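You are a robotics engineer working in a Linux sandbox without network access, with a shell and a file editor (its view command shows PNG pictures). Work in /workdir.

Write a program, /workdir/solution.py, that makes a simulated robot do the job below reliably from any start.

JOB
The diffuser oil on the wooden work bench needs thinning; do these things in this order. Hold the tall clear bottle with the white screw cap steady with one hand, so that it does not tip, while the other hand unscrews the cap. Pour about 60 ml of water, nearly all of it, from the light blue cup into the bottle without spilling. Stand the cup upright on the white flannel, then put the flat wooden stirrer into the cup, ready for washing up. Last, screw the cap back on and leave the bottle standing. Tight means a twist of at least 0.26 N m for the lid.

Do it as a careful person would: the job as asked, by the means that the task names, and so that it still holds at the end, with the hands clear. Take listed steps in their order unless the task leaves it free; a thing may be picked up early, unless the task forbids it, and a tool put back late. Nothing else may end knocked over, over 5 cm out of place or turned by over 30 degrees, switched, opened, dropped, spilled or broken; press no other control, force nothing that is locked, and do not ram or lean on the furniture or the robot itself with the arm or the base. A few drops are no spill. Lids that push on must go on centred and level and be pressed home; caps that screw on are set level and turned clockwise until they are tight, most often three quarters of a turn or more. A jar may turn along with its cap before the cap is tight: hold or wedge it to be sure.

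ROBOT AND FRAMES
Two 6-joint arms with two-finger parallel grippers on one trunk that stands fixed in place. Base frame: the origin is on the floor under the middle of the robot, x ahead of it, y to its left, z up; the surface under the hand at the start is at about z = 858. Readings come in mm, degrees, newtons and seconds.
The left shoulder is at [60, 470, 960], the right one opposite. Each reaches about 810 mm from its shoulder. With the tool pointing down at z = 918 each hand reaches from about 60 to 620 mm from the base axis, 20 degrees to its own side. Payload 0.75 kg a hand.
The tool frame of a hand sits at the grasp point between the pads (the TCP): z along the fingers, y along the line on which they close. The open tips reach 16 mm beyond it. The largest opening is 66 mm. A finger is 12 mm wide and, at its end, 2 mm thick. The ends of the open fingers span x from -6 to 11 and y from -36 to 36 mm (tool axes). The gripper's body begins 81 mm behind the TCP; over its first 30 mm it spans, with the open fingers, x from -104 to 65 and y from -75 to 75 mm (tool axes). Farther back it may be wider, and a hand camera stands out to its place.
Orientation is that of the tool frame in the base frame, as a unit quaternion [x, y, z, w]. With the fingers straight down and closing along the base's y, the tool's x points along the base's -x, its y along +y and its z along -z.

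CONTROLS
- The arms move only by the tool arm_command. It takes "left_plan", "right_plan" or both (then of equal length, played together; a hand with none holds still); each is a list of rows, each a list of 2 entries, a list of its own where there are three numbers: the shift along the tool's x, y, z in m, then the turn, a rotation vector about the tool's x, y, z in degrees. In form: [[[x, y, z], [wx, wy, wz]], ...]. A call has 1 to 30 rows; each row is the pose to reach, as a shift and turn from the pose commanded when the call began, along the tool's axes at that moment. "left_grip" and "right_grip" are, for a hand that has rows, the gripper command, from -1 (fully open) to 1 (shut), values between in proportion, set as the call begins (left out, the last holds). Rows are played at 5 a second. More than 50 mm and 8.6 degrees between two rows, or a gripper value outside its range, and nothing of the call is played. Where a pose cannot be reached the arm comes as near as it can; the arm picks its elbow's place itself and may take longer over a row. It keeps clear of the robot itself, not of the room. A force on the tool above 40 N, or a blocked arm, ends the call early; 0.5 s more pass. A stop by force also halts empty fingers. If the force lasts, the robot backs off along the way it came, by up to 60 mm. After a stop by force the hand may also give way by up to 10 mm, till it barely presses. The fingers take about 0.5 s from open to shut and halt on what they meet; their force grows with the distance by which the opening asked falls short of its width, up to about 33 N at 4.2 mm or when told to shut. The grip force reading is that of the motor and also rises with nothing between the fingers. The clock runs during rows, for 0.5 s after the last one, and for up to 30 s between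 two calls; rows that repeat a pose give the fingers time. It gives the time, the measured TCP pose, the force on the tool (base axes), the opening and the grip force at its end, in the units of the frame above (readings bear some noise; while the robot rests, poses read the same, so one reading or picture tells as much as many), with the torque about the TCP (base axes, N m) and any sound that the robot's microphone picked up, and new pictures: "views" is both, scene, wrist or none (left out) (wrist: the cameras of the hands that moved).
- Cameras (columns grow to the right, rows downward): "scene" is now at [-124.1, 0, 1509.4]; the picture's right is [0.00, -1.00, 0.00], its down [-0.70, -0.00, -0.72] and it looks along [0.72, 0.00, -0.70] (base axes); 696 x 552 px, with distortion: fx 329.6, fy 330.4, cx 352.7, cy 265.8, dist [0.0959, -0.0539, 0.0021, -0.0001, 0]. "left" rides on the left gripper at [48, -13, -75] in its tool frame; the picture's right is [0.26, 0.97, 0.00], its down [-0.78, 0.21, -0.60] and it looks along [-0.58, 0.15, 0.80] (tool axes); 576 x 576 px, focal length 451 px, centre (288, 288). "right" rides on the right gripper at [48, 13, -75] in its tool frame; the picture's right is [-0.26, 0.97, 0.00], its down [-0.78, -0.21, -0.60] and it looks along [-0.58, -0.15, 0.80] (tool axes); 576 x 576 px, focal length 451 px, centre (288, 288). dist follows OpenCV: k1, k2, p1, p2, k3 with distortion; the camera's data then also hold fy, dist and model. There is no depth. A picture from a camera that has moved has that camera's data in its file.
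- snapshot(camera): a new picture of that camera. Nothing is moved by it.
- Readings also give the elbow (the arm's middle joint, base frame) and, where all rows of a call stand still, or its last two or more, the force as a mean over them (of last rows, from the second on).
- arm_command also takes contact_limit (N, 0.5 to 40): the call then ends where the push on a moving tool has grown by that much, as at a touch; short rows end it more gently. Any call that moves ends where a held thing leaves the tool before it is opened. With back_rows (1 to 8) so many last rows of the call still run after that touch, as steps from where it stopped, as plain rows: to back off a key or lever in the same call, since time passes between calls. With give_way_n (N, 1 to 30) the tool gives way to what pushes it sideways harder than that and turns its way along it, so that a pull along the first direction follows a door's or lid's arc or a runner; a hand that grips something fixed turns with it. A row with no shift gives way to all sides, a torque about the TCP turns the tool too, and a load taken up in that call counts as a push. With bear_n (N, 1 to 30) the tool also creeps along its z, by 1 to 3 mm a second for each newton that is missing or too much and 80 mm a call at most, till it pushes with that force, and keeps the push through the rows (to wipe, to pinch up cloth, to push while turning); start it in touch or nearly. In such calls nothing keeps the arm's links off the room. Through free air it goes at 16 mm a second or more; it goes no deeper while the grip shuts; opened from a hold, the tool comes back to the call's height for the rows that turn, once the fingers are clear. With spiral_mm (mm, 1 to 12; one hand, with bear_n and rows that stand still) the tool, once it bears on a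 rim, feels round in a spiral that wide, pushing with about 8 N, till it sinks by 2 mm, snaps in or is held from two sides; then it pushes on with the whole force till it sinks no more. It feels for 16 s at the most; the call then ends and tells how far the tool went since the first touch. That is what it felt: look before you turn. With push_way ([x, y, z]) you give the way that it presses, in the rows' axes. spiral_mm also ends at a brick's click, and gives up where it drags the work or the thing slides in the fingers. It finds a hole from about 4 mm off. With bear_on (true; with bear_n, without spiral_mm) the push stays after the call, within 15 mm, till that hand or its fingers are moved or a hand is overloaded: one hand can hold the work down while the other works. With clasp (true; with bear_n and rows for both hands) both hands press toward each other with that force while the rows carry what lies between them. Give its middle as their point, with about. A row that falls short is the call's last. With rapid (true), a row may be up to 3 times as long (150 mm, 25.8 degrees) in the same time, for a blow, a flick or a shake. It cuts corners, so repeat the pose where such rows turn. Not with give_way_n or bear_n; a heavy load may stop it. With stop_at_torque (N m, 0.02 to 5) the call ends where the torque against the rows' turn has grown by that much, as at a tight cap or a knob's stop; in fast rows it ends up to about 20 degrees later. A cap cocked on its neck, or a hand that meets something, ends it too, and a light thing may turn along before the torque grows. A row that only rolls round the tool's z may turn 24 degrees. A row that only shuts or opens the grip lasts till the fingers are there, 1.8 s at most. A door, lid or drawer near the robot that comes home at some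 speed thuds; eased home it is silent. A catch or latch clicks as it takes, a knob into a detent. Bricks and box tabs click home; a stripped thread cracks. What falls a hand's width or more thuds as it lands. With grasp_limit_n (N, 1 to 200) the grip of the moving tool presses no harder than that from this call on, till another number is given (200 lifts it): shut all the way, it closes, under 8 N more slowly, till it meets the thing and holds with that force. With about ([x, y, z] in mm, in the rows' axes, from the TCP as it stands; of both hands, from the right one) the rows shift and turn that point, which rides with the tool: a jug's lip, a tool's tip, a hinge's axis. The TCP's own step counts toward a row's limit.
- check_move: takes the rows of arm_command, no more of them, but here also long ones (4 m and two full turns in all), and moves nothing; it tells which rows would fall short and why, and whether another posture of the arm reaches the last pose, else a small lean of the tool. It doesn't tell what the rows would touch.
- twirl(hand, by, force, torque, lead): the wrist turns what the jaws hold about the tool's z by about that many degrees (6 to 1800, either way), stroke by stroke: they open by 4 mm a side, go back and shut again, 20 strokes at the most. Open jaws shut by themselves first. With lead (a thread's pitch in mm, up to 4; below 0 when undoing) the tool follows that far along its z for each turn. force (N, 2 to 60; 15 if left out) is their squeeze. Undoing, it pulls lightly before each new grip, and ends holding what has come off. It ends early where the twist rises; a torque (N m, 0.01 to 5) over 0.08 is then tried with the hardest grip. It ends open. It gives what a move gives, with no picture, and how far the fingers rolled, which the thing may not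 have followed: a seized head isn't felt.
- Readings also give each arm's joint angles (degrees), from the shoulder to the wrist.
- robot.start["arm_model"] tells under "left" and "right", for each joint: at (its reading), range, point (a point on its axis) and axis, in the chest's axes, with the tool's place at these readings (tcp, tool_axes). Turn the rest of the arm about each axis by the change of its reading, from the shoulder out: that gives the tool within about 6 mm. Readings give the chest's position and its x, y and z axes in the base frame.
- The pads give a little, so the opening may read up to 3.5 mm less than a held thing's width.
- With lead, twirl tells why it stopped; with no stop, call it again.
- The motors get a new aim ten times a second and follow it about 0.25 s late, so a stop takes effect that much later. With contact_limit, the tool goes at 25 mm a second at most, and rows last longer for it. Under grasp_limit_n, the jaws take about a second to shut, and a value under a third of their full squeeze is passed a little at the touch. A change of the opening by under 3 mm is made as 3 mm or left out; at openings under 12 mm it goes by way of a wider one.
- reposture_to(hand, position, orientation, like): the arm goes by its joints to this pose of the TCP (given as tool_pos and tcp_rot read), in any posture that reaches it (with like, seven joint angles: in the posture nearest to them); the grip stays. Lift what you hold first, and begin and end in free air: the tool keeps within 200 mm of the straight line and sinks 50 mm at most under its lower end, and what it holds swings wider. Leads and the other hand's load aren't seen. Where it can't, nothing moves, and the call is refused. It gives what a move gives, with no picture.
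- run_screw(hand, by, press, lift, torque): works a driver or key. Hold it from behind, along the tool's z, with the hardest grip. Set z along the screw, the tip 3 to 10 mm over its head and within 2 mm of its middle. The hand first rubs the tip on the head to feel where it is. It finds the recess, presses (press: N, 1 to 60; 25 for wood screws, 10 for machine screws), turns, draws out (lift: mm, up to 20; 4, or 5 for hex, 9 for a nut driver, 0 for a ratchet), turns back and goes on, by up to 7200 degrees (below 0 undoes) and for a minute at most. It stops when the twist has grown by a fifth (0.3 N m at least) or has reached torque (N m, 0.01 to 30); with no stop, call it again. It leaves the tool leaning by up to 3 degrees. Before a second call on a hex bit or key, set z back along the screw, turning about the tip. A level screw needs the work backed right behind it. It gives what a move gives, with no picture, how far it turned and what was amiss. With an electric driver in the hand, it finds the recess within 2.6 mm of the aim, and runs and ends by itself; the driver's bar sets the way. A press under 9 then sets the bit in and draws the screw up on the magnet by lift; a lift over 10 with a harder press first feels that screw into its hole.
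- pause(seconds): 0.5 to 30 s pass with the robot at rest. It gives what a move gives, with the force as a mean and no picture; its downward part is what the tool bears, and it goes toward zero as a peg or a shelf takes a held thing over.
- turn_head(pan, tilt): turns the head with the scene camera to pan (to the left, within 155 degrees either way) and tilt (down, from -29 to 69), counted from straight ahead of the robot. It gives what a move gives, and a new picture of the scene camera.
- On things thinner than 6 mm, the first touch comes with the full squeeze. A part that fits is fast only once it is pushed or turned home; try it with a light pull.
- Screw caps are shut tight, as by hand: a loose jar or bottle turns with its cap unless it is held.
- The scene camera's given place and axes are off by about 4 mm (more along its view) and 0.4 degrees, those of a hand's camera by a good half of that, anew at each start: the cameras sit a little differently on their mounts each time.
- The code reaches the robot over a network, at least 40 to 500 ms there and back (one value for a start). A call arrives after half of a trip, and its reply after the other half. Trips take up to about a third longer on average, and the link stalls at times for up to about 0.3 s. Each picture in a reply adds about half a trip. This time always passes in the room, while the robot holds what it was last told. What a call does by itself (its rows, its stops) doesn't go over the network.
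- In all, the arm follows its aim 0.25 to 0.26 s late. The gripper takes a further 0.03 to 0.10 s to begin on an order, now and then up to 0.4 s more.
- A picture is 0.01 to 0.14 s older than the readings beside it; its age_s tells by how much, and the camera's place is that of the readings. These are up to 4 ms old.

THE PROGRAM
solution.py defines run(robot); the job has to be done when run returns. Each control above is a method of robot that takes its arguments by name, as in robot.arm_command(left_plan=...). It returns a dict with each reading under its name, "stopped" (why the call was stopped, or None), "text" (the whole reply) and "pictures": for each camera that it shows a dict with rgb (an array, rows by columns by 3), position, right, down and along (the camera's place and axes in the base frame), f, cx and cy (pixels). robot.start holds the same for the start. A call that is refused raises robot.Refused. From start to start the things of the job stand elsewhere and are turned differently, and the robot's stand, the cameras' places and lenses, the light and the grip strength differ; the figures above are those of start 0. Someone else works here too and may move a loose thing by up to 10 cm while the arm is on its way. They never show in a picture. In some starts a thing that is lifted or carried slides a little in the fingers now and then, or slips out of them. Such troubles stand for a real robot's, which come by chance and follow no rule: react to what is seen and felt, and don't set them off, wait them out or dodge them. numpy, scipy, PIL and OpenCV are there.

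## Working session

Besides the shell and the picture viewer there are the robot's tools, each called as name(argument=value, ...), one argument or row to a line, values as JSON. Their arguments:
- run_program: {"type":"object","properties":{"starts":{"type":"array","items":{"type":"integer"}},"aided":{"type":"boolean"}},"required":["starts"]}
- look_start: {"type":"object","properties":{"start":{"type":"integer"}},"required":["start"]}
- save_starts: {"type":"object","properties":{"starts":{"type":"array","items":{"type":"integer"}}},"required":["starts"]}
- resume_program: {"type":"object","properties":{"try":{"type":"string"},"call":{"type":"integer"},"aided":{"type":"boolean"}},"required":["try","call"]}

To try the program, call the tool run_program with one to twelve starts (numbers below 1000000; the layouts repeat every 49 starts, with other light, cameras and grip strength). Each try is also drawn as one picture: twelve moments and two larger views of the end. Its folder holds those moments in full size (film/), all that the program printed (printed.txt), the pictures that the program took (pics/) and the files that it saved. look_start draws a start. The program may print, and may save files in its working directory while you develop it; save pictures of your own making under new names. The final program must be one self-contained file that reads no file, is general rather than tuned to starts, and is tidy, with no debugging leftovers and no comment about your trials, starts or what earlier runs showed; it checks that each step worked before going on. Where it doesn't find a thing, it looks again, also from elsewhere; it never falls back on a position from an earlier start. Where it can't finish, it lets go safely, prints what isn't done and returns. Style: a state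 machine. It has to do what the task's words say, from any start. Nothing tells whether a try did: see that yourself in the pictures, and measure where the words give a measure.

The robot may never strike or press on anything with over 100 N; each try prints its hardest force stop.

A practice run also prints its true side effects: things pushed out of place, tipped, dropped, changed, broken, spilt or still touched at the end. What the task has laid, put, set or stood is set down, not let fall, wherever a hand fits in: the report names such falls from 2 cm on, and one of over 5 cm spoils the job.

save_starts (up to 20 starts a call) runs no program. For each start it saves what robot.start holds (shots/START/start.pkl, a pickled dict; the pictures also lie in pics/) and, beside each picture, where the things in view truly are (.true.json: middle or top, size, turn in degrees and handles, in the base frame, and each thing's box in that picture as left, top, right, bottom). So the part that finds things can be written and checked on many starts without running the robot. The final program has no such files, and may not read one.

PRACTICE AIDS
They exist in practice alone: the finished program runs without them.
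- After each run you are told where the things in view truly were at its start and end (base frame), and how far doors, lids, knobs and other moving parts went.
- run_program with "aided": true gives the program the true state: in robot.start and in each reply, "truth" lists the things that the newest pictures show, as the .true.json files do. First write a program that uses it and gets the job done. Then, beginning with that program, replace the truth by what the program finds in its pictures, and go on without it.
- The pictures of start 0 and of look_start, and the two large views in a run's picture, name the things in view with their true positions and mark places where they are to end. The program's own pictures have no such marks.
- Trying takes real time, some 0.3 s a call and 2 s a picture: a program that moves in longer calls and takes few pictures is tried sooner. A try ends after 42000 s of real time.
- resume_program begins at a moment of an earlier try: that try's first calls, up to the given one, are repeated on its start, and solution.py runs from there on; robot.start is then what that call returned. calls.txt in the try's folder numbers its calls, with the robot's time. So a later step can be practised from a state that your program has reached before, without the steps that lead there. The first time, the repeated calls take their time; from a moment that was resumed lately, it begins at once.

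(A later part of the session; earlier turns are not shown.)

```bash
cd /workdir; ls; cat par.txt; wc dev/*; cat dev/a_kin.py dev/b_cam.py dev/d_move.py
```

```text
bak
c.png
dev
m.png
m0.png
m1.png
m2.png
m3.png
pics
runs
shots
solution.py
start0
tab.py
      2      21     120 dev/S
    215    1019    8053 dev/a_kin.py
    186    1100    9190 dev/b_cam.py
    314    1914   14520 dev/c_see.py
    170     972    8480 dev/d_move.py
     75     250    4359 dev/design.py
     35     146    1786 dev/devlog.py
     68     313    4197 dev/dry.py
    186    1190    9574 dev/e_plan.py
     11      31     399 dev/ed.py
     50     127    2459 dev/exp1.py
     23      79    1695 dev/exp10.py
      5       9     123 dev/exp11.py
      2       7     102 dev/exp12.py
      6      21     499 dev/exp13.py
     17      46    1344 dev/exp14.py
     38     109    2210 dev/exp15.py
     50     152    2760 dev/exp2.py
     11      17     334 dev/exp3.py
     25      55    1438 dev/exp4.py
     18      44    1136 dev/exp5.py
     24      72    1420 dev/exp6.py
     18      38     986 dev/exp7.py
     26      98    1586 dev/exp8.py
     17      52    1255 dev/exp9.py
    287    1766   15055 dev/f_hand.py
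     31      98    1683 dev/fit1.py
     25      61    1070 dev/fit2.py
     24     119    1554 dev/fits.py
     30     116    1741 dev/fr.py
    413    2072   19656 dev/g_job.py
     59     384    2394 dev/kin.py
     79     292    4147 dev/lib.py
      0       0       0 dev/lock
     23      86    1325 dev/main.py
     11      31     490 dev/mem.py
      2      10      81 dev/mk.sh
     14      54     941 dev/mkworlds.py
     12      38     651 dev/mont.py
     10      37     407 dev/nopour.py
      1       1      13 dev/par.txt
      1       1      94 dev/par2.txt
     46     170    2509 dev/pourexp.py
      2       2     251 dev/sets.txt
     90     291    5280 dev/sfm.py
     16      62     818 dev/slide.py
     36     154    2685 dev/spy.py
      7      54     584 dev/t.py
     10      42     875 dev/t10.py
     10      47     844 dev/t11.py
     10      47     837 dev/t11b.py
     33     189    2409 dev/t12.py
     17      60     966 dev/t13.py
     11      59     811 dev/t14.py
     10      40     709 dev/t15.py
     10      58     802 dev/t16.py
      3       9      86 dev/t17.py
     15      50     600 dev/t18.py
     15      35     760 dev/t19.py
     11      25     601 dev/t2.py
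     16      71    1056 dev/t20.py
     11      66     884 dev/t21.py
     22      82    1497 dev/t3.py
     11      44     709 dev/t4.py
     20      66    1188 dev/t5.py
     24      86    1596 dev/t6.py
     19      73    1284 dev/t7.py
     11      42     755 dev/t8.py
     15      46     767 dev/t9.py
     18      64    1356 dev/test1.py
     23      77    1300 dev/test_cal.py
     17      95    1358 dev/top.py
      7      38     535 dev/tr.py
   3180   15292  168039 total
import collections
import contextlib
import functools
import heapq
import itertools

import cv2
import numpy as np
from scipy import ndimage
from scipy.sparse.csgraph import dijkstra
from scipy.spatial.distance import cdist
from scipy.spatial.transform import Rotation as Rot

# ---------------------------------------------------------------- kinematics

HANDS = ("left", "right")
UP = np.array([0.0, 0.0, 1.0])
UPPER_ARM, FOREARM, HAND_LENGTH = 305.9, 300.0, 199.7
ELBOW_SET = np.radians(11.25)
JOINT_LOW = np.radians([-120, -98, 39, -170, 6, -172])
JOINT_HIGH = np.radians([120, 68, 160, 170, 124, 172])
READY = np.radians([0, -22, 82, 0, 112, 0])


class Trouble(Exception):
    """A step has not worked."""


class Cramped(Trouble):
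    """There is no room for a step with the things standing as they do."""


class Stuck(Trouble):
    """A thing does not yield, so that trying again is of little use."""


def unit(v):
    return v / np.linalg.norm(v, axis=-1, keepdims=True)


def ramp(x, low, high):
    return np.clip((x - low) / (high - low), 0, 1)


def rot_x(a):
    c, s = np.cos(a), np.sin(a)
    return np.array([[1, 0, 0], [0, c, -s], [0, s, c]])


def rot_y(a):
    c, s = np.cos(a), np.sin(a)
    return np.array([[c, 0, s], [0, 1, 0], [-s, 0, c]])


def rot_z(a):
    c, s = np.cos(a), np.sin(a)
    return np.array([[c, -s, 0], [s, c, 0], [0, 0, 1]])


def righting(axis):
    """The least rotation that makes an axis point up."""
    return rot_z(np.pi) @ cv2.Rodrigues(np.pi * unit(axis + UP))[0]


def frame(position=(0, 0, 0), rotation=np.eye(3)):
    pose = np.eye(4)
    pose[:3, :3], pose[:3, 3] = rotation, position
    return pose


def apply(pose, points):
    return np.asarray(points, float) @ pose[:3, :3].T + pose[:3, 3]


def nudged(pose, values):
    """A pose shifted (mm) and turned (degrees) in its own axes."""
    return pose @ frame(values[:3], cv2.Rodrigues(np.radians(values[3:]))[0])


def turned(pose, degrees):
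    return pose @ frame(rotation=rot_z(np.radians(degrees)))


def raised(pose, height):
    return frame(UP * height) @ pose


def backed(pose, distance):
    return pose @ frame((0, 0, -distance))


def tool_axes(heading, pitch, roll=0.0):
    """Fingers along a heading, pitched below the level and rolled (all in degrees)."""
    return rot_z(np.radians(heading)) @ rot_y(np.radians(90 + pitch)) @ rot_z(np.radians(roll))


def gap_between(a, b):
    """Distance (mm) and angle (degrees) between two poses."""
    cosine = (np.trace(a[:3, :3].T @ b[:3, :3]) - 1) / 2
    return np.linalg.norm(a[:3, 3] - b[:3, 3]), np.degrees(np.arccos(np.clip(cosine, -1, 1)))


class Arm:
    """One arm. `error` holds its joint zeros, its base shift and its camera's shift and turn.

    `thing` is what it carries, and `hold` the tool's pose in that thing's frame.
    While it works on something, `entry` is the pose in free air from which it came in.
    """

    ERROR_SPREAD = np.r_[[1.2] * 3, [4.0] * 3, [8.0] * 3, [2.0] * 3, [0.25] * 3]

    def __init__(self, name, start):
        self.name = name
        self.side = 1.0 if name == "left" else -1.0
        self.shoulder = np.add(start["chest position"], start["arm_model"][name]["point"][1])
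        self.error = np.zeros(15)
        self.note(start)
        self.aim = self.read.copy()
        self.goal = self.read.copy()
        self.way = np.zeros(6)
        self.trim = np.zeros(6)
        self.thing = self.hold = self.entry = self.other = None
        self.mount = np.linalg.inv(self.chain(self.read)[0]) @ camera_pose(start["pictures"][name])

    def note(self, reply):
        """Takes the readings. The joint angles are rounded, so the finer tool position refines them."""
        q = np.radians(np.delete(reply[self.name + "_joint angles"], 2))
        pose, axes, points = self.chain(q)
        levers = np.cross(axes, pose[:3, 3] - points)
        self.read = q + levers @ np.linalg.solve(levers.T @ levers + 1e4 * np.eye(3),
                                                 reply[self.name + "_tool_pos"] - pose[:3, 3])
        self.opening = reply[self.name + "_grip_width"]

    @property
    def zero(self):
        return np.radians(self.error[:6])

    @property
    def joints(self):
        return self.read + self.zero

    @property
    def pose(self):
        return self.forward(self.joints)

    @property
    def load_pose(self):
        return self.pose @ np.linalg.inv(self.hold)

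    def chain(self, q):
        """Tool pose, joint axes and points on these axes, for the nominal arm."""
        turn = -self.side
        waist = rot_z(turn * q[0])
        elbow = self.shoulder + (waist @ rot_y(q[1] + ELBOW_SET))[:, 2] * UPPER_ARM
        forearm = waist @ rot_y(q[1] + q[2]) @ rot_z(turn * q[3])
        wrist = elbow + forearm[:, 2] * FOREARM
        tool = forearm @ rot_y(q[4]) @ rot_z(turn * q[5])
        axes = [turn * UP, waist[:, 1], waist[:, 1], turn * forearm[:, 2], forearm[:, 1], turn * tool[:, 2]]
        points = [self.shoulder, self.shoulder, elbow, wrist, wrist, wrist]
        return frame(wrist + tool[:, 2] * HAND_LENGTH, tool), np.array(axes), np.array(points)

    def forward(self, q):
        return frame(self.error[6:9]) @ self.chain(q)[0]

    def eye(self):
        """The camera's pose in the tool frame."""
        turn = Rot.from_rotvec(self.error[12:], degrees=True).as_matrix()
        return frame(self.mount[:3, 3] + self.error[9:12], turn @ self.mount[:3, :3])

    def posture(self, pose):
        """The joint angles that reach a pose, or None."""
        turn = -self.side
        wrist = pose[:3, 3] - pose[:3, 2] * HAND_LENGTH - self.shoulder - self.error[6:9]
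        cosine = (wrist @ wrist - UPPER_ARM ** 2 - FOREARM ** 2) / (2 * UPPER_ARM * FOREARM)
        if abs(cosine) >= 1:
            return None
        bend = np.arccos(cosine)
        heading = np.arctan2(wrist[1], wrist[0])
        lean = (np.arctan2(np.hypot(wrist[0], wrist[1]), wrist[2])
                - np.arctan2(FOREARM * np.sin(bend), UPPER_ARM + FOREARM * cosine))
        m = (rot_z(heading) @ rot_y(lean + bend)).T @ pose[:3, :3]
        q = np.array([turn * heading, lean - ELBOW_SET, bend + ELBOW_SET, turn * np.arctan2(m[1, 2], m[0, 2]),
                      np.arctan2(np.hypot(m[0, 2], m[1, 2]), m[2, 2]), turn * np.arctan2(m[2, 1], -m[2, 0])])
        return q if (q > JOINT_LOW).all() and (q < JOINT_HIGH).all() else None

    def follow(self, poses, q):
        """The joint path from q through the poses along straight lines, or None."""
        path, here = [q], self.forward(q)
        for pose in poses:
            distance, angle = gap_between(here, pose)
            steps = int(max(distance / 15, angle / 6)) + 1
            spin = cv2.Rodrigues(here[:3, :3].T @ pose[:3, :3])[0]
            for u in np.arange(1, steps + 1) / steps:
                q = self.posture(frame(here[:3, 3] * (1 - u) + pose[:3, 3] * u,
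                                       here[:3, :3] @ cv2.Rodrigues(spin * u)[0]))
                if q is None or np.abs(q - path[-1]).max() > 0.6:
                    return None
                path.append(q)
            here = pose
        return path

    def trail(self, q, way):
        """How far weight and friction keep the joints off their command, after moving in the given ways."""
        pose, axes, points = self.chain(q)
        masses = np.array([0.8, 0.7, 0.9, self.thing.mass if self.thing else 0.0])
        places = np.array([(points[1] + points[2]) / 2, (points[2] + points[3]) / 2,
                           apply(pose, (-10, 0, -120)), pose[:3, 3]])
        levers = places[None] - points[:, None]
        borne = np.arange(6)[:, None] <= np.array([1, 2, 5, 5])
        torque = (borne * (levers[..., 0] * axes[:, 1:2] - levers[..., 1] * axes[:, :1])) @ masses * 9.81e-3
        sag = np.array([0, 0.2, 0, 0, 0, 0]) + np.array([0, 0.18, 0.12, 0.5, 0.2, 0]) * torque
        friction = np.array([0.19, 0.42, 0.19, 0.21, 0.27, 0.23]) + np.array([0, 0.11, 0.07, 0, 0, 0]) * np.abs(torque)
        return np.radians(sag - friction * way)


# ---------------------------------------------------------------- cameras and their calibration

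def camera_pose(picture):
    u, _, vt = np.linalg.svd(np.column_stack([picture["right"], picture["down"], picture["along"]]))
    return frame(picture["position"], u @ vt)


FINGER = np.array([[-6.5, 0, 16.5], [6.5, 0, 16.5], [-6.5, 3, 16.5], [6.5, 3, 16.5], [-14, 19, -20], [18, 19, -20],
                   [-24, 0, -50], [26, 0, -48], [-24, 30, -50], [28, 30, -48]])


class Head:
    """The scene camera. `error` holds its shift and turn on the mount."""

    ERROR_SPREAD = np.r_[3.0, 3.0, 5.0, [0.3] * 3]

    def __init__(self):
        self.error = np.zeros(6)


class View:
    """A picture together with the place of its camera."""

    def __init__(self, picture, carrier):
        self.rgb = np.ascontiguousarray(picture["rgb"], np.uint8)
        self.focal = np.array([picture["f"], picture.get("fy", picture["f"])], float)
        self.centre = np.array([picture["cx"], picture["cy"]], float) - 0.5
        self.dist = np.array(picture.get("dist", np.zeros(5)), float)
        self.carrier = carrier
        self.on_hand = isinstance(carrier, Arm)
        self.read = carrier.read.copy() if self.on_hand else camera_pose(picture)
        self.opening = carrier.opening if self.on_hand else None
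        self.place()

    def place(self):
        error = self.carrier.error
        if self.on_hand:
            self.tool = self.carrier.forward(self.read + self.carrier.zero)
            self.pose = self.tool @ self.carrier.eye()
        else:
            self.pose = nudged(self.read, error)
        self.origin = self.pose[:3, 3]

    def project(self, points):
        """Pixels of points; those outside the lens's field land far off the picture."""
        local = (points - self.origin) @ self.pose[:3, :3]
        depth = np.maximum(local[..., 2], 1e-3)
        x, y = np.clip(local[..., 0] / depth, -9, 9), np.clip(local[..., 1] / depth, -9, 9)
        k1, k2, p1, p2, k3 = self.dist
        r2 = np.minimum(x * x + y * y, 2.0)
        radial = 1 + r2 * (k1 + r2 * (k2 + r2 * k3))
        bent = np.stack([x * radial + 2 * p1 * x * y + p2 * (r2 + 2 * x * x),
                         y * radial + 2 * p2 * x * y + p1 * (r2 + 2 * y * y)], -1)
        return bent * self.focal + self.centre

    def local_rays(self, pixels):
        scaled = ((np.asarray(pixels, float) - self.centre) / self.focal).reshape(-1, 1, 2)
        flat = cv2.undistortPoints(scaled, np.eye(3), self.dist).reshape(-1, 2)
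        return unit(np.c_[flat, np.ones(len(flat))])

    def sees(self, points):
        pixels = self.project(points)
        return ((pixels > 0) & (pixels < self.rgb.shape[1::-1])).all(-1)

    def without(self, image, spheres):
        """The image with NaN wherever it shows the spheres."""
        corners = box(*[(-0.85, 0.85)] * 3)
        for pixels in self.project(spheres[:, None, :3] + (spheres[:, None, 3:] + 3) * corners):
            if np.abs(pixels).max() < 2000:
                cv2.fillConvexPoly(image, cv2.convexHull(pixels.astype(np.int32)), np.nan)
        return image

    def black(self):
        """The large black areas, which are the robot."""
        soft = cv2.GaussianBlur(self.rgb.astype(np.float32), (0, 0), 1.5)
        dark = ((soft.max(2) < 41) & (soft[..., 1:].mean(2) < 1.3 * soft[..., 0] + 3)).astype(np.uint8)
        return cv2.morphologyEx(dark, cv2.MORPH_OPEN, np.ones((15, 15)))

    def tints(self):
        """Balanced brightness, and the logarithms of red and of blue over green; NaN on the robot."""
        hidden = self.black.copy()
        for side in (1, -1) if self.on_hand else ():
            corners = self.project(apply(self.tool, (FINGER + [0, self.opening / 2, 0]) * [1, side, 1]))
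            cv2.fillConvexPoly(hidden, cv2.convexHull(corners.astype(np.int32)), 1)
        rgb = cv2.GaussianBlur(self.rgb.astype(np.float32), (0, 0), 0.6) * self.carrier.gains + 6
        rgb[cv2.dilate(hidden, np.ones((5, 5))) > 0] = np.nan
        return rgb[..., 1].copy(), np.log(rgb[..., 0] / rgb[..., 1]), np.log(rgb[..., 2] / rgb[..., 1])


def find_features(view):
    """Rays (camera axes) and descriptors of a picture's SIFT points, leaving out the black robot."""
    robot = cv2.dilate(view.black, np.ones((15, 15)))
    sift = cv2.SIFT_create(nfeatures=2500, contrastThreshold=0.012, enable_precise_upscale=True)
    points, marks = sift.detectAndCompute(cv2.cvtColor(view.rgb, cv2.COLOR_RGB2GRAY), 1 - robot)
    if len(points) < 10:
        return None
    return view.local_rays([p.pt for p in points]), np.sqrt(marks / marks.sum(1, keepdims=True))


def match_views(views):
    """Matched features of all pairs of views: the two views' numbers and the two rays."""
    features = [find_features(view) for view in views]
    numbers, rays = [np.zeros((0, 2), int)], [np.zeros((0, 2, 3))]
    for i, j in itertools.combinations([k for k, f in enumerate(features) if f], 2):
        if np.linalg.norm(views[i].origin - views[j].origin) < 30:
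            continue
        likeness = features[i][1] @ features[j][1].T
        own, mate = np.arange(len(likeness)), likeness.argmax(1)
        best, mutual = likeness[own, mate], likeness.argmax(0)[mate] == own
        likeness[own, mate] = 0
        clear = mutual & (1 - best < 0.66 * (1 - likeness.max(1)))
        if clear.sum() < 14:
            continue
        a, b = features[i][0][own[clear]], features[j][0][mate[clear]]
        _, agree = cv2.findEssentialMat(a[:, :2] / a[:, 2:], b[:, :2] / b[:, 2:], np.eye(3),
                                        cv2.USAC_FAST, 0.995, 0.005, 400)
        if agree is not None and agree.sum() >= 13:
            agree = agree.ravel() > 0
            numbers.append(np.tile([i, j], (agree.sum(), 1)))
            rays.append(np.stack([a[agree], b[agree]], 1))
    return np.concatenate(numbers), np.concatenate(rays)


def calibrate(views, carriers):
    """Fits the errors of arms and head so that matched rays meet. Returns the points where they do."""
    numbers, rays = match_views(views)
    if len(numbers) < 600:
        raise Trouble("too few features to calibrate the arms")
    spread = np.concatenate([c.ERROR_SPREAD for c in carriers])
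    firsts = np.cumsum([0] + [len(c.error) for c in carriers])
    shared, count = len(spread), len(views)
    jitter = np.concatenate([[0.4] * 3 + [0.06] * 3] * count)
    prior = 1 / np.r_[spread, jitter] ** 2
    state = np.zeros(len(prior))

    def place_all(values):
        for carrier, first in zip(carriers, firsts):
            carrier.error = values[first:first + len(carrier.error)].copy()
        for view in views:
            view.place()
        return np.array([v.origin for v in views]), np.array([v.pose[:3, :3] for v in views])

    for scale in np.repeat([60, 20, 8, 3, 1.2, 0.7], 2) / 450:
        origins, axes = place_all(state)
        gain = np.zeros((count, 6, shared))
        for k in range(shared):
            moved, swung = place_all(state + 0.01 * (np.arange(len(state)) == k))
            spin = Rot.from_matrix(swung @ axes.transpose(0, 2, 1)).as_rotvec(degrees=True)
            gain[:, :, k] = np.c_[moved - origins, spin] / 0.01
        gain = np.c_[gain.reshape(-1, shared), np.eye(6 * count)]
        own = state[shared:].reshape(-1, 6)
        origins, axes = origins + own[:, :3], Rot.from_rotvec(own[:, 3:], degrees=True).as_matrix() @ axes

        ends, ways = origins[numbers], np.einsum("nkij,nkj->nki", axes[numbers], rays)
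        miss = ray_miss(ends, ways)
        slope = np.zeros((len(miss), 2, 6))
        for end, k in itertools.product(range(2), range(3)):
            nudge = np.zeros((2, 3))
            nudge[end, k] = 1e-3
            slope[:, end, k] = (ray_miss(ends + nudge, ways) - miss) / 1e-3
            slope[:, end, k + 3] = (ray_miss(ends, ways + np.cross(np.radians(nudge), ways)) - miss) / 1e-3
        slope[:, 1, :3] = -slope[:, 0, :3]
        weight = 1 / (1 + (miss / scale) ** 2) * (450 / 1.0) ** 2
        columns, slope = (numbers[:, :, None] * 6 + np.arange(6)).reshape(-1, 12), slope.reshape(-1, 12)
        normal, pull = np.zeros((6 * count, 6 * count)), np.zeros(6 * count)
        np.add.at(normal, (columns[:, :, None], columns[:, None]), np.einsum("n,ni,nj->nij", weight, slope, slope))
        np.add.at(pull, columns, (weight * miss)[:, None] * slope)
        state -= np.linalg.solve(gain.T @ normal @ gain + np.diag(prior), gain.T @ pull + prior * state)
    place_all(state)
    good = np.abs(miss) < 1 / 450
    if good.mean() < 0.5:
        raise Trouble("the arms' calibration does not fit the pictures")
    good &= np.sum(ways[:, 0] * ways[:, 1], 1) < np.cos(np.radians(12))
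    across = np.eye(3) - ways[good, :, :, None] * ways[good, :, None, :]
    return np.linalg.solve(across.sum(1), (across @ ends[good, :, :, None]).sum(1))[..., 0]


def ray_miss(ends, ways):
    """The angle by which each pair of rays fails to meet."""
    base = ends[:, 1] - ends[:, 0] + 1e-6
    a, b = np.cross(base, ways[:, 0]), np.cross(base, ways[:, 1])
    return np.sum(a * ways[:, 1], 1) / np.sqrt(np.sum(a * a + b * b, 1))


# ---------------------------------------------------------------- driving the robot

MAX_OPENING = 66.0
SURVEY = {
    "left": [[-6, -61, 132, 81, 72, 67], [-8, 11, 61, 78, 108, 46], [7, 18, 49, 60, 104, 55],
             [82, 5, 60, -20, 118, 87], [80, -2, 88, -63, 91, -41], [63, 13, 70, -74, 101, -120],
             [50, 20, 51, -52, 78, -153], [81, -24, 112, -68, 35, -162], [-26, -40, 106, 18, 84, -119]],
    "right": [[-5, 9, 55, 18, 112, -85], [0, 7, 76, 91, 80, 74], [-32, -55, 131, 84, 72, 116],
              [5, -60, 129, 52, 62, 68], [30, 20, 49, 38, 90, 34], [73, -9, 96, -44, 48, 163],
              [63, -15, 102, -74, 38, -83], [56, 22, 49, -50, 85, -131], [79, -16, 85, -32, 116, 13]],
}


class Driver:
    """Plays joint paths as rows, makes up for the soft joints and keeps the readings."""

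    def __init__(self, robot):
        self.robot = robot
        self.arms = {name: Arm(name, robot.start) for name in HANDS}
        for arm, other in itertools.permutations(self.arms.values()):
            arm.other = other
        self.head = Head()
        self.reply = robot.start

    def call(self, control, **arguments):
        try:
            self.reply = getattr(self.robot, control)(**arguments)
        except self.robot.Refused as refusal:
            raise Trouble(f"{control} was refused: {refusal}") from None
        for arm in self.arms.values():
            if arm.name + "_joint angles" in self.reply:
                arm.note(self.reply)
        return self.reply

    def view(self, arm):
        return View(self.robot.snapshot(camera=arm.name)["pictures"][arm.name], arm)

    def scene(self, pan=0.0, tilt=48.0):
        return View(self.call("turn_head", pan=float(pan), tilt=float(tilt))["pictures"]["scene"], self.head)

    def send(self, aims, **options):
        """Plays lists of motor aims, all of one length, for one or both arms."""
        poses = {arm: [arm.chain(q)[0] for q in [arm.aim, *rows]] for arm, rows in aims.items()}
        sizes = np.max([[gap_between(a, b) for a, b in zip(p, p[1:])] for p in poses.values()], 0)
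        parts = (sizes / [45, 7.5]).max(1).astype(int) + 1
        times = np.concatenate([k + np.arange(1, n + 1) / n for k, n in enumerate(parts)])
        aims = {arm: resample([arm.aim, *rows], np.arange(len(rows) + 1), times) for arm, rows in aims.items()}
        for batch in np.array_split(np.arange(len(times)), -(-len(times) // 30)):
            plans = {}
            for arm, rows in aims.items():
                undo = np.linalg.inv(arm.chain(arm.aim)[0])
                steps = [undo @ arm.chain(q)[0] for q in rows[batch]]
                plans[arm.name + "_plan"] = [
                    [(s[:3, 3] / 1000).tolist(), Rot.from_matrix(s[:3, :3]).as_rotvec(degrees=True).tolist()]
                    for s in steps]
            reply = self.call("arm_command", **plans, **options)
            for arm, rows in aims.items():
                arm.aim = rows[batch[-1]]
                if reply["stopped"]:
                    self.rejoin(arm)
            if reply["stopped"]:
                break
        return reply

    def rejoin(self, arm):
        """Takes up an arm's state after the robot has moved or stopped it by itself."""
        arm.goal = arm.joints
        arm.aim = arm.read - arm.trail(arm.goal, 0)
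        arm.way, arm.trim = np.zeros(6), np.zeros(6)

    def anchor(self, arm):
        """In free air: commands the present aim outright, so that later rows start from a known pose."""
        pose = arm.chain(arm.aim)[0]
        self.call("reposture_to", hand=arm.name, position=pose[:3, 3].tolist(),
                  orientation=Rot.from_matrix(pose[:3, :3]).as_quat().tolist(),
                  like=np.insert(np.degrees(arm.aim), 2, 0).tolist())
        arm.trim = np.zeros(6)

    def play(self, paths, speed=150.0, spin=36.0, **options):
        """Moves along joint paths, easing in and out; speed is in mm and spin in degrees a second."""
        paths = {arm: np.array([arm.goal, *path]) for arm, path in paths.items()}
        clocks = {}
        for arm, path in paths.items():
            poses = [arm.chain(q)[0] for q in path]
            sizes = np.array([gap_between(a, b) for a, b in zip(poses, poses[1:])]) / [speed, spin]
            swing = np.degrees(np.abs(np.diff(path, axis=0)).max(1)) / (1.6 * spin)
            clocks[arm] = np.r_[0, np.cumsum(np.maximum(sizes.max(1), swing) + 1e-6)]
        count = int(5 * max(clock[-1] for clock in clocks.values())) + 3
        pace = np.minimum(np.minimum(np.arange(count) + 1, count - np.arange(count)), 3)
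        aims = {}
        for arm, path in paths.items():
            aims[arm] = []
            for q in resample(path, clocks[arm] / clocks[arm][-1], np.cumsum(pace) / pace.sum()):
                step = q - arm.goal
                arm.way = np.clip(arm.way + step / np.radians(0.08), -1, 1)
                arm.trim = arm.trim * np.exp(-np.abs(step).max() / 0.5)
                arm.goal = q
                aims[arm].append(q - arm.zero - arm.trail(q, arm.way) + arm.trim)
        return self.send(aims, **options)

    def move(self, arm, path, **options):
        if path is None:
            raise Cramped(f"the {arm.name} arm cannot reach where it has to go")
        reply = self.play({arm: path}, **options)
        if reply["stopped"]:
            raise Trouble(f"the {arm.name} arm was stopped: {reply['stopped']}")

    def line(self, arm, *poses, **options):
        self.move(arm, arm.follow(poses, arm.goal), **options)

    def settle(self, arm, within=2.5, tries=3):
        """Trims the motors' aim until the tool rests on its goal."""
        for _ in range(tries):
            distance, angle = gap_between(arm.pose, arm.forward(arm.goal))
            short = np.clip(arm.goal - arm.joints, -0.03, 0.03)
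            short[np.abs(short) < np.radians([0.1, 0.12, 0.25, 0.35, 0.3, 0.4])] = 0
            if (distance < within and angle < 1.2) or not short.any():
                break
            arm.trim = arm.trim + np.where(short * arm.way < 0, 0.2, 0.8) * short
            arm.way = np.where(short == 0, arm.way, np.sign(short))
            self.send({arm: [arm.goal - arm.zero - arm.trail(arm.goal, arm.way) + arm.trim] * 2})

    def ease(self, arm):
        """Takes the push off a tool that has met something, without moving it."""
        arm.goal, arm.way = arm.joints, np.zeros(6)
        self.play({arm: [arm.goal]})

    def touch_down(self, arm, pose):
        """Sinks in short steps to a pose and past it, until the tool stays behind because it has met the bench."""
        before = np.inf
        for height in np.arange(1.5, -14, -2.5):
            path = arm.follow([raised(pose, height)], arm.goal)
            if not path or self.play({arm: path}, speed=15.0)["stopped"] or arm.pose[2, 3] > before - 1:
                break
            before = arm.pose[2, 3]
        if arm.pose[2, 3] > pose[2, 3] + 12:
            raise Trouble(f"the {arm.name} hand does not get down to the bench")
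        self.ease(arm)

    def leave(self, arm, pose):
        """Goes out to a pose in free air."""
        self.line(arm, pose, speed=55.0)
        arm.entry = None

    def grip(self, arm, opening):
        """Sets the fingers' opening; 0 shuts them. Returns the opening reached."""
        order = {arm.name + "_grip": float(np.clip(1 - 2 * opening / MAX_OPENING, -1, 1))}
        if opening == 0 or abs(arm.opening - opening) > 1.5:
            self.send({arm: [arm.aim] * 4}, **order)
        return arm.opening

    def survey(self):
        """Pictures of the bench from many postures of both arms, and from the head."""
        views = [self.scene(pan) for pan in (15, -15)]
        for arm in self.arms.values():
            self.anchor(arm)
        for k in range(len(SURVEY["left"])):
            paths = {arm: np.linspace(arm.goal, np.radians(SURVEY[name][k]), 20) for name, arm in self.arms.items()}
            if self.play(paths, speed=220.0)["stopped"]:
                raise Trouble("an arm was stopped while looking round")
            pictures = self.send({arm: [arm.aim] for arm in paths}, views="wrist")["pictures"]
            views += [View(pictures[arm.name], arm) for arm in paths]
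        self.play({arm: np.linspace(arm.goal, READY, 20) for arm in self.arms.values()}, speed=220.0)
        return views


def resample(path, clock, times):
    return np.array([np.interp(times, clock, column) for column in np.transpose(path)]).T

cat: par.txt: No such file or directory
wc: dev/lock: Is a directory
```

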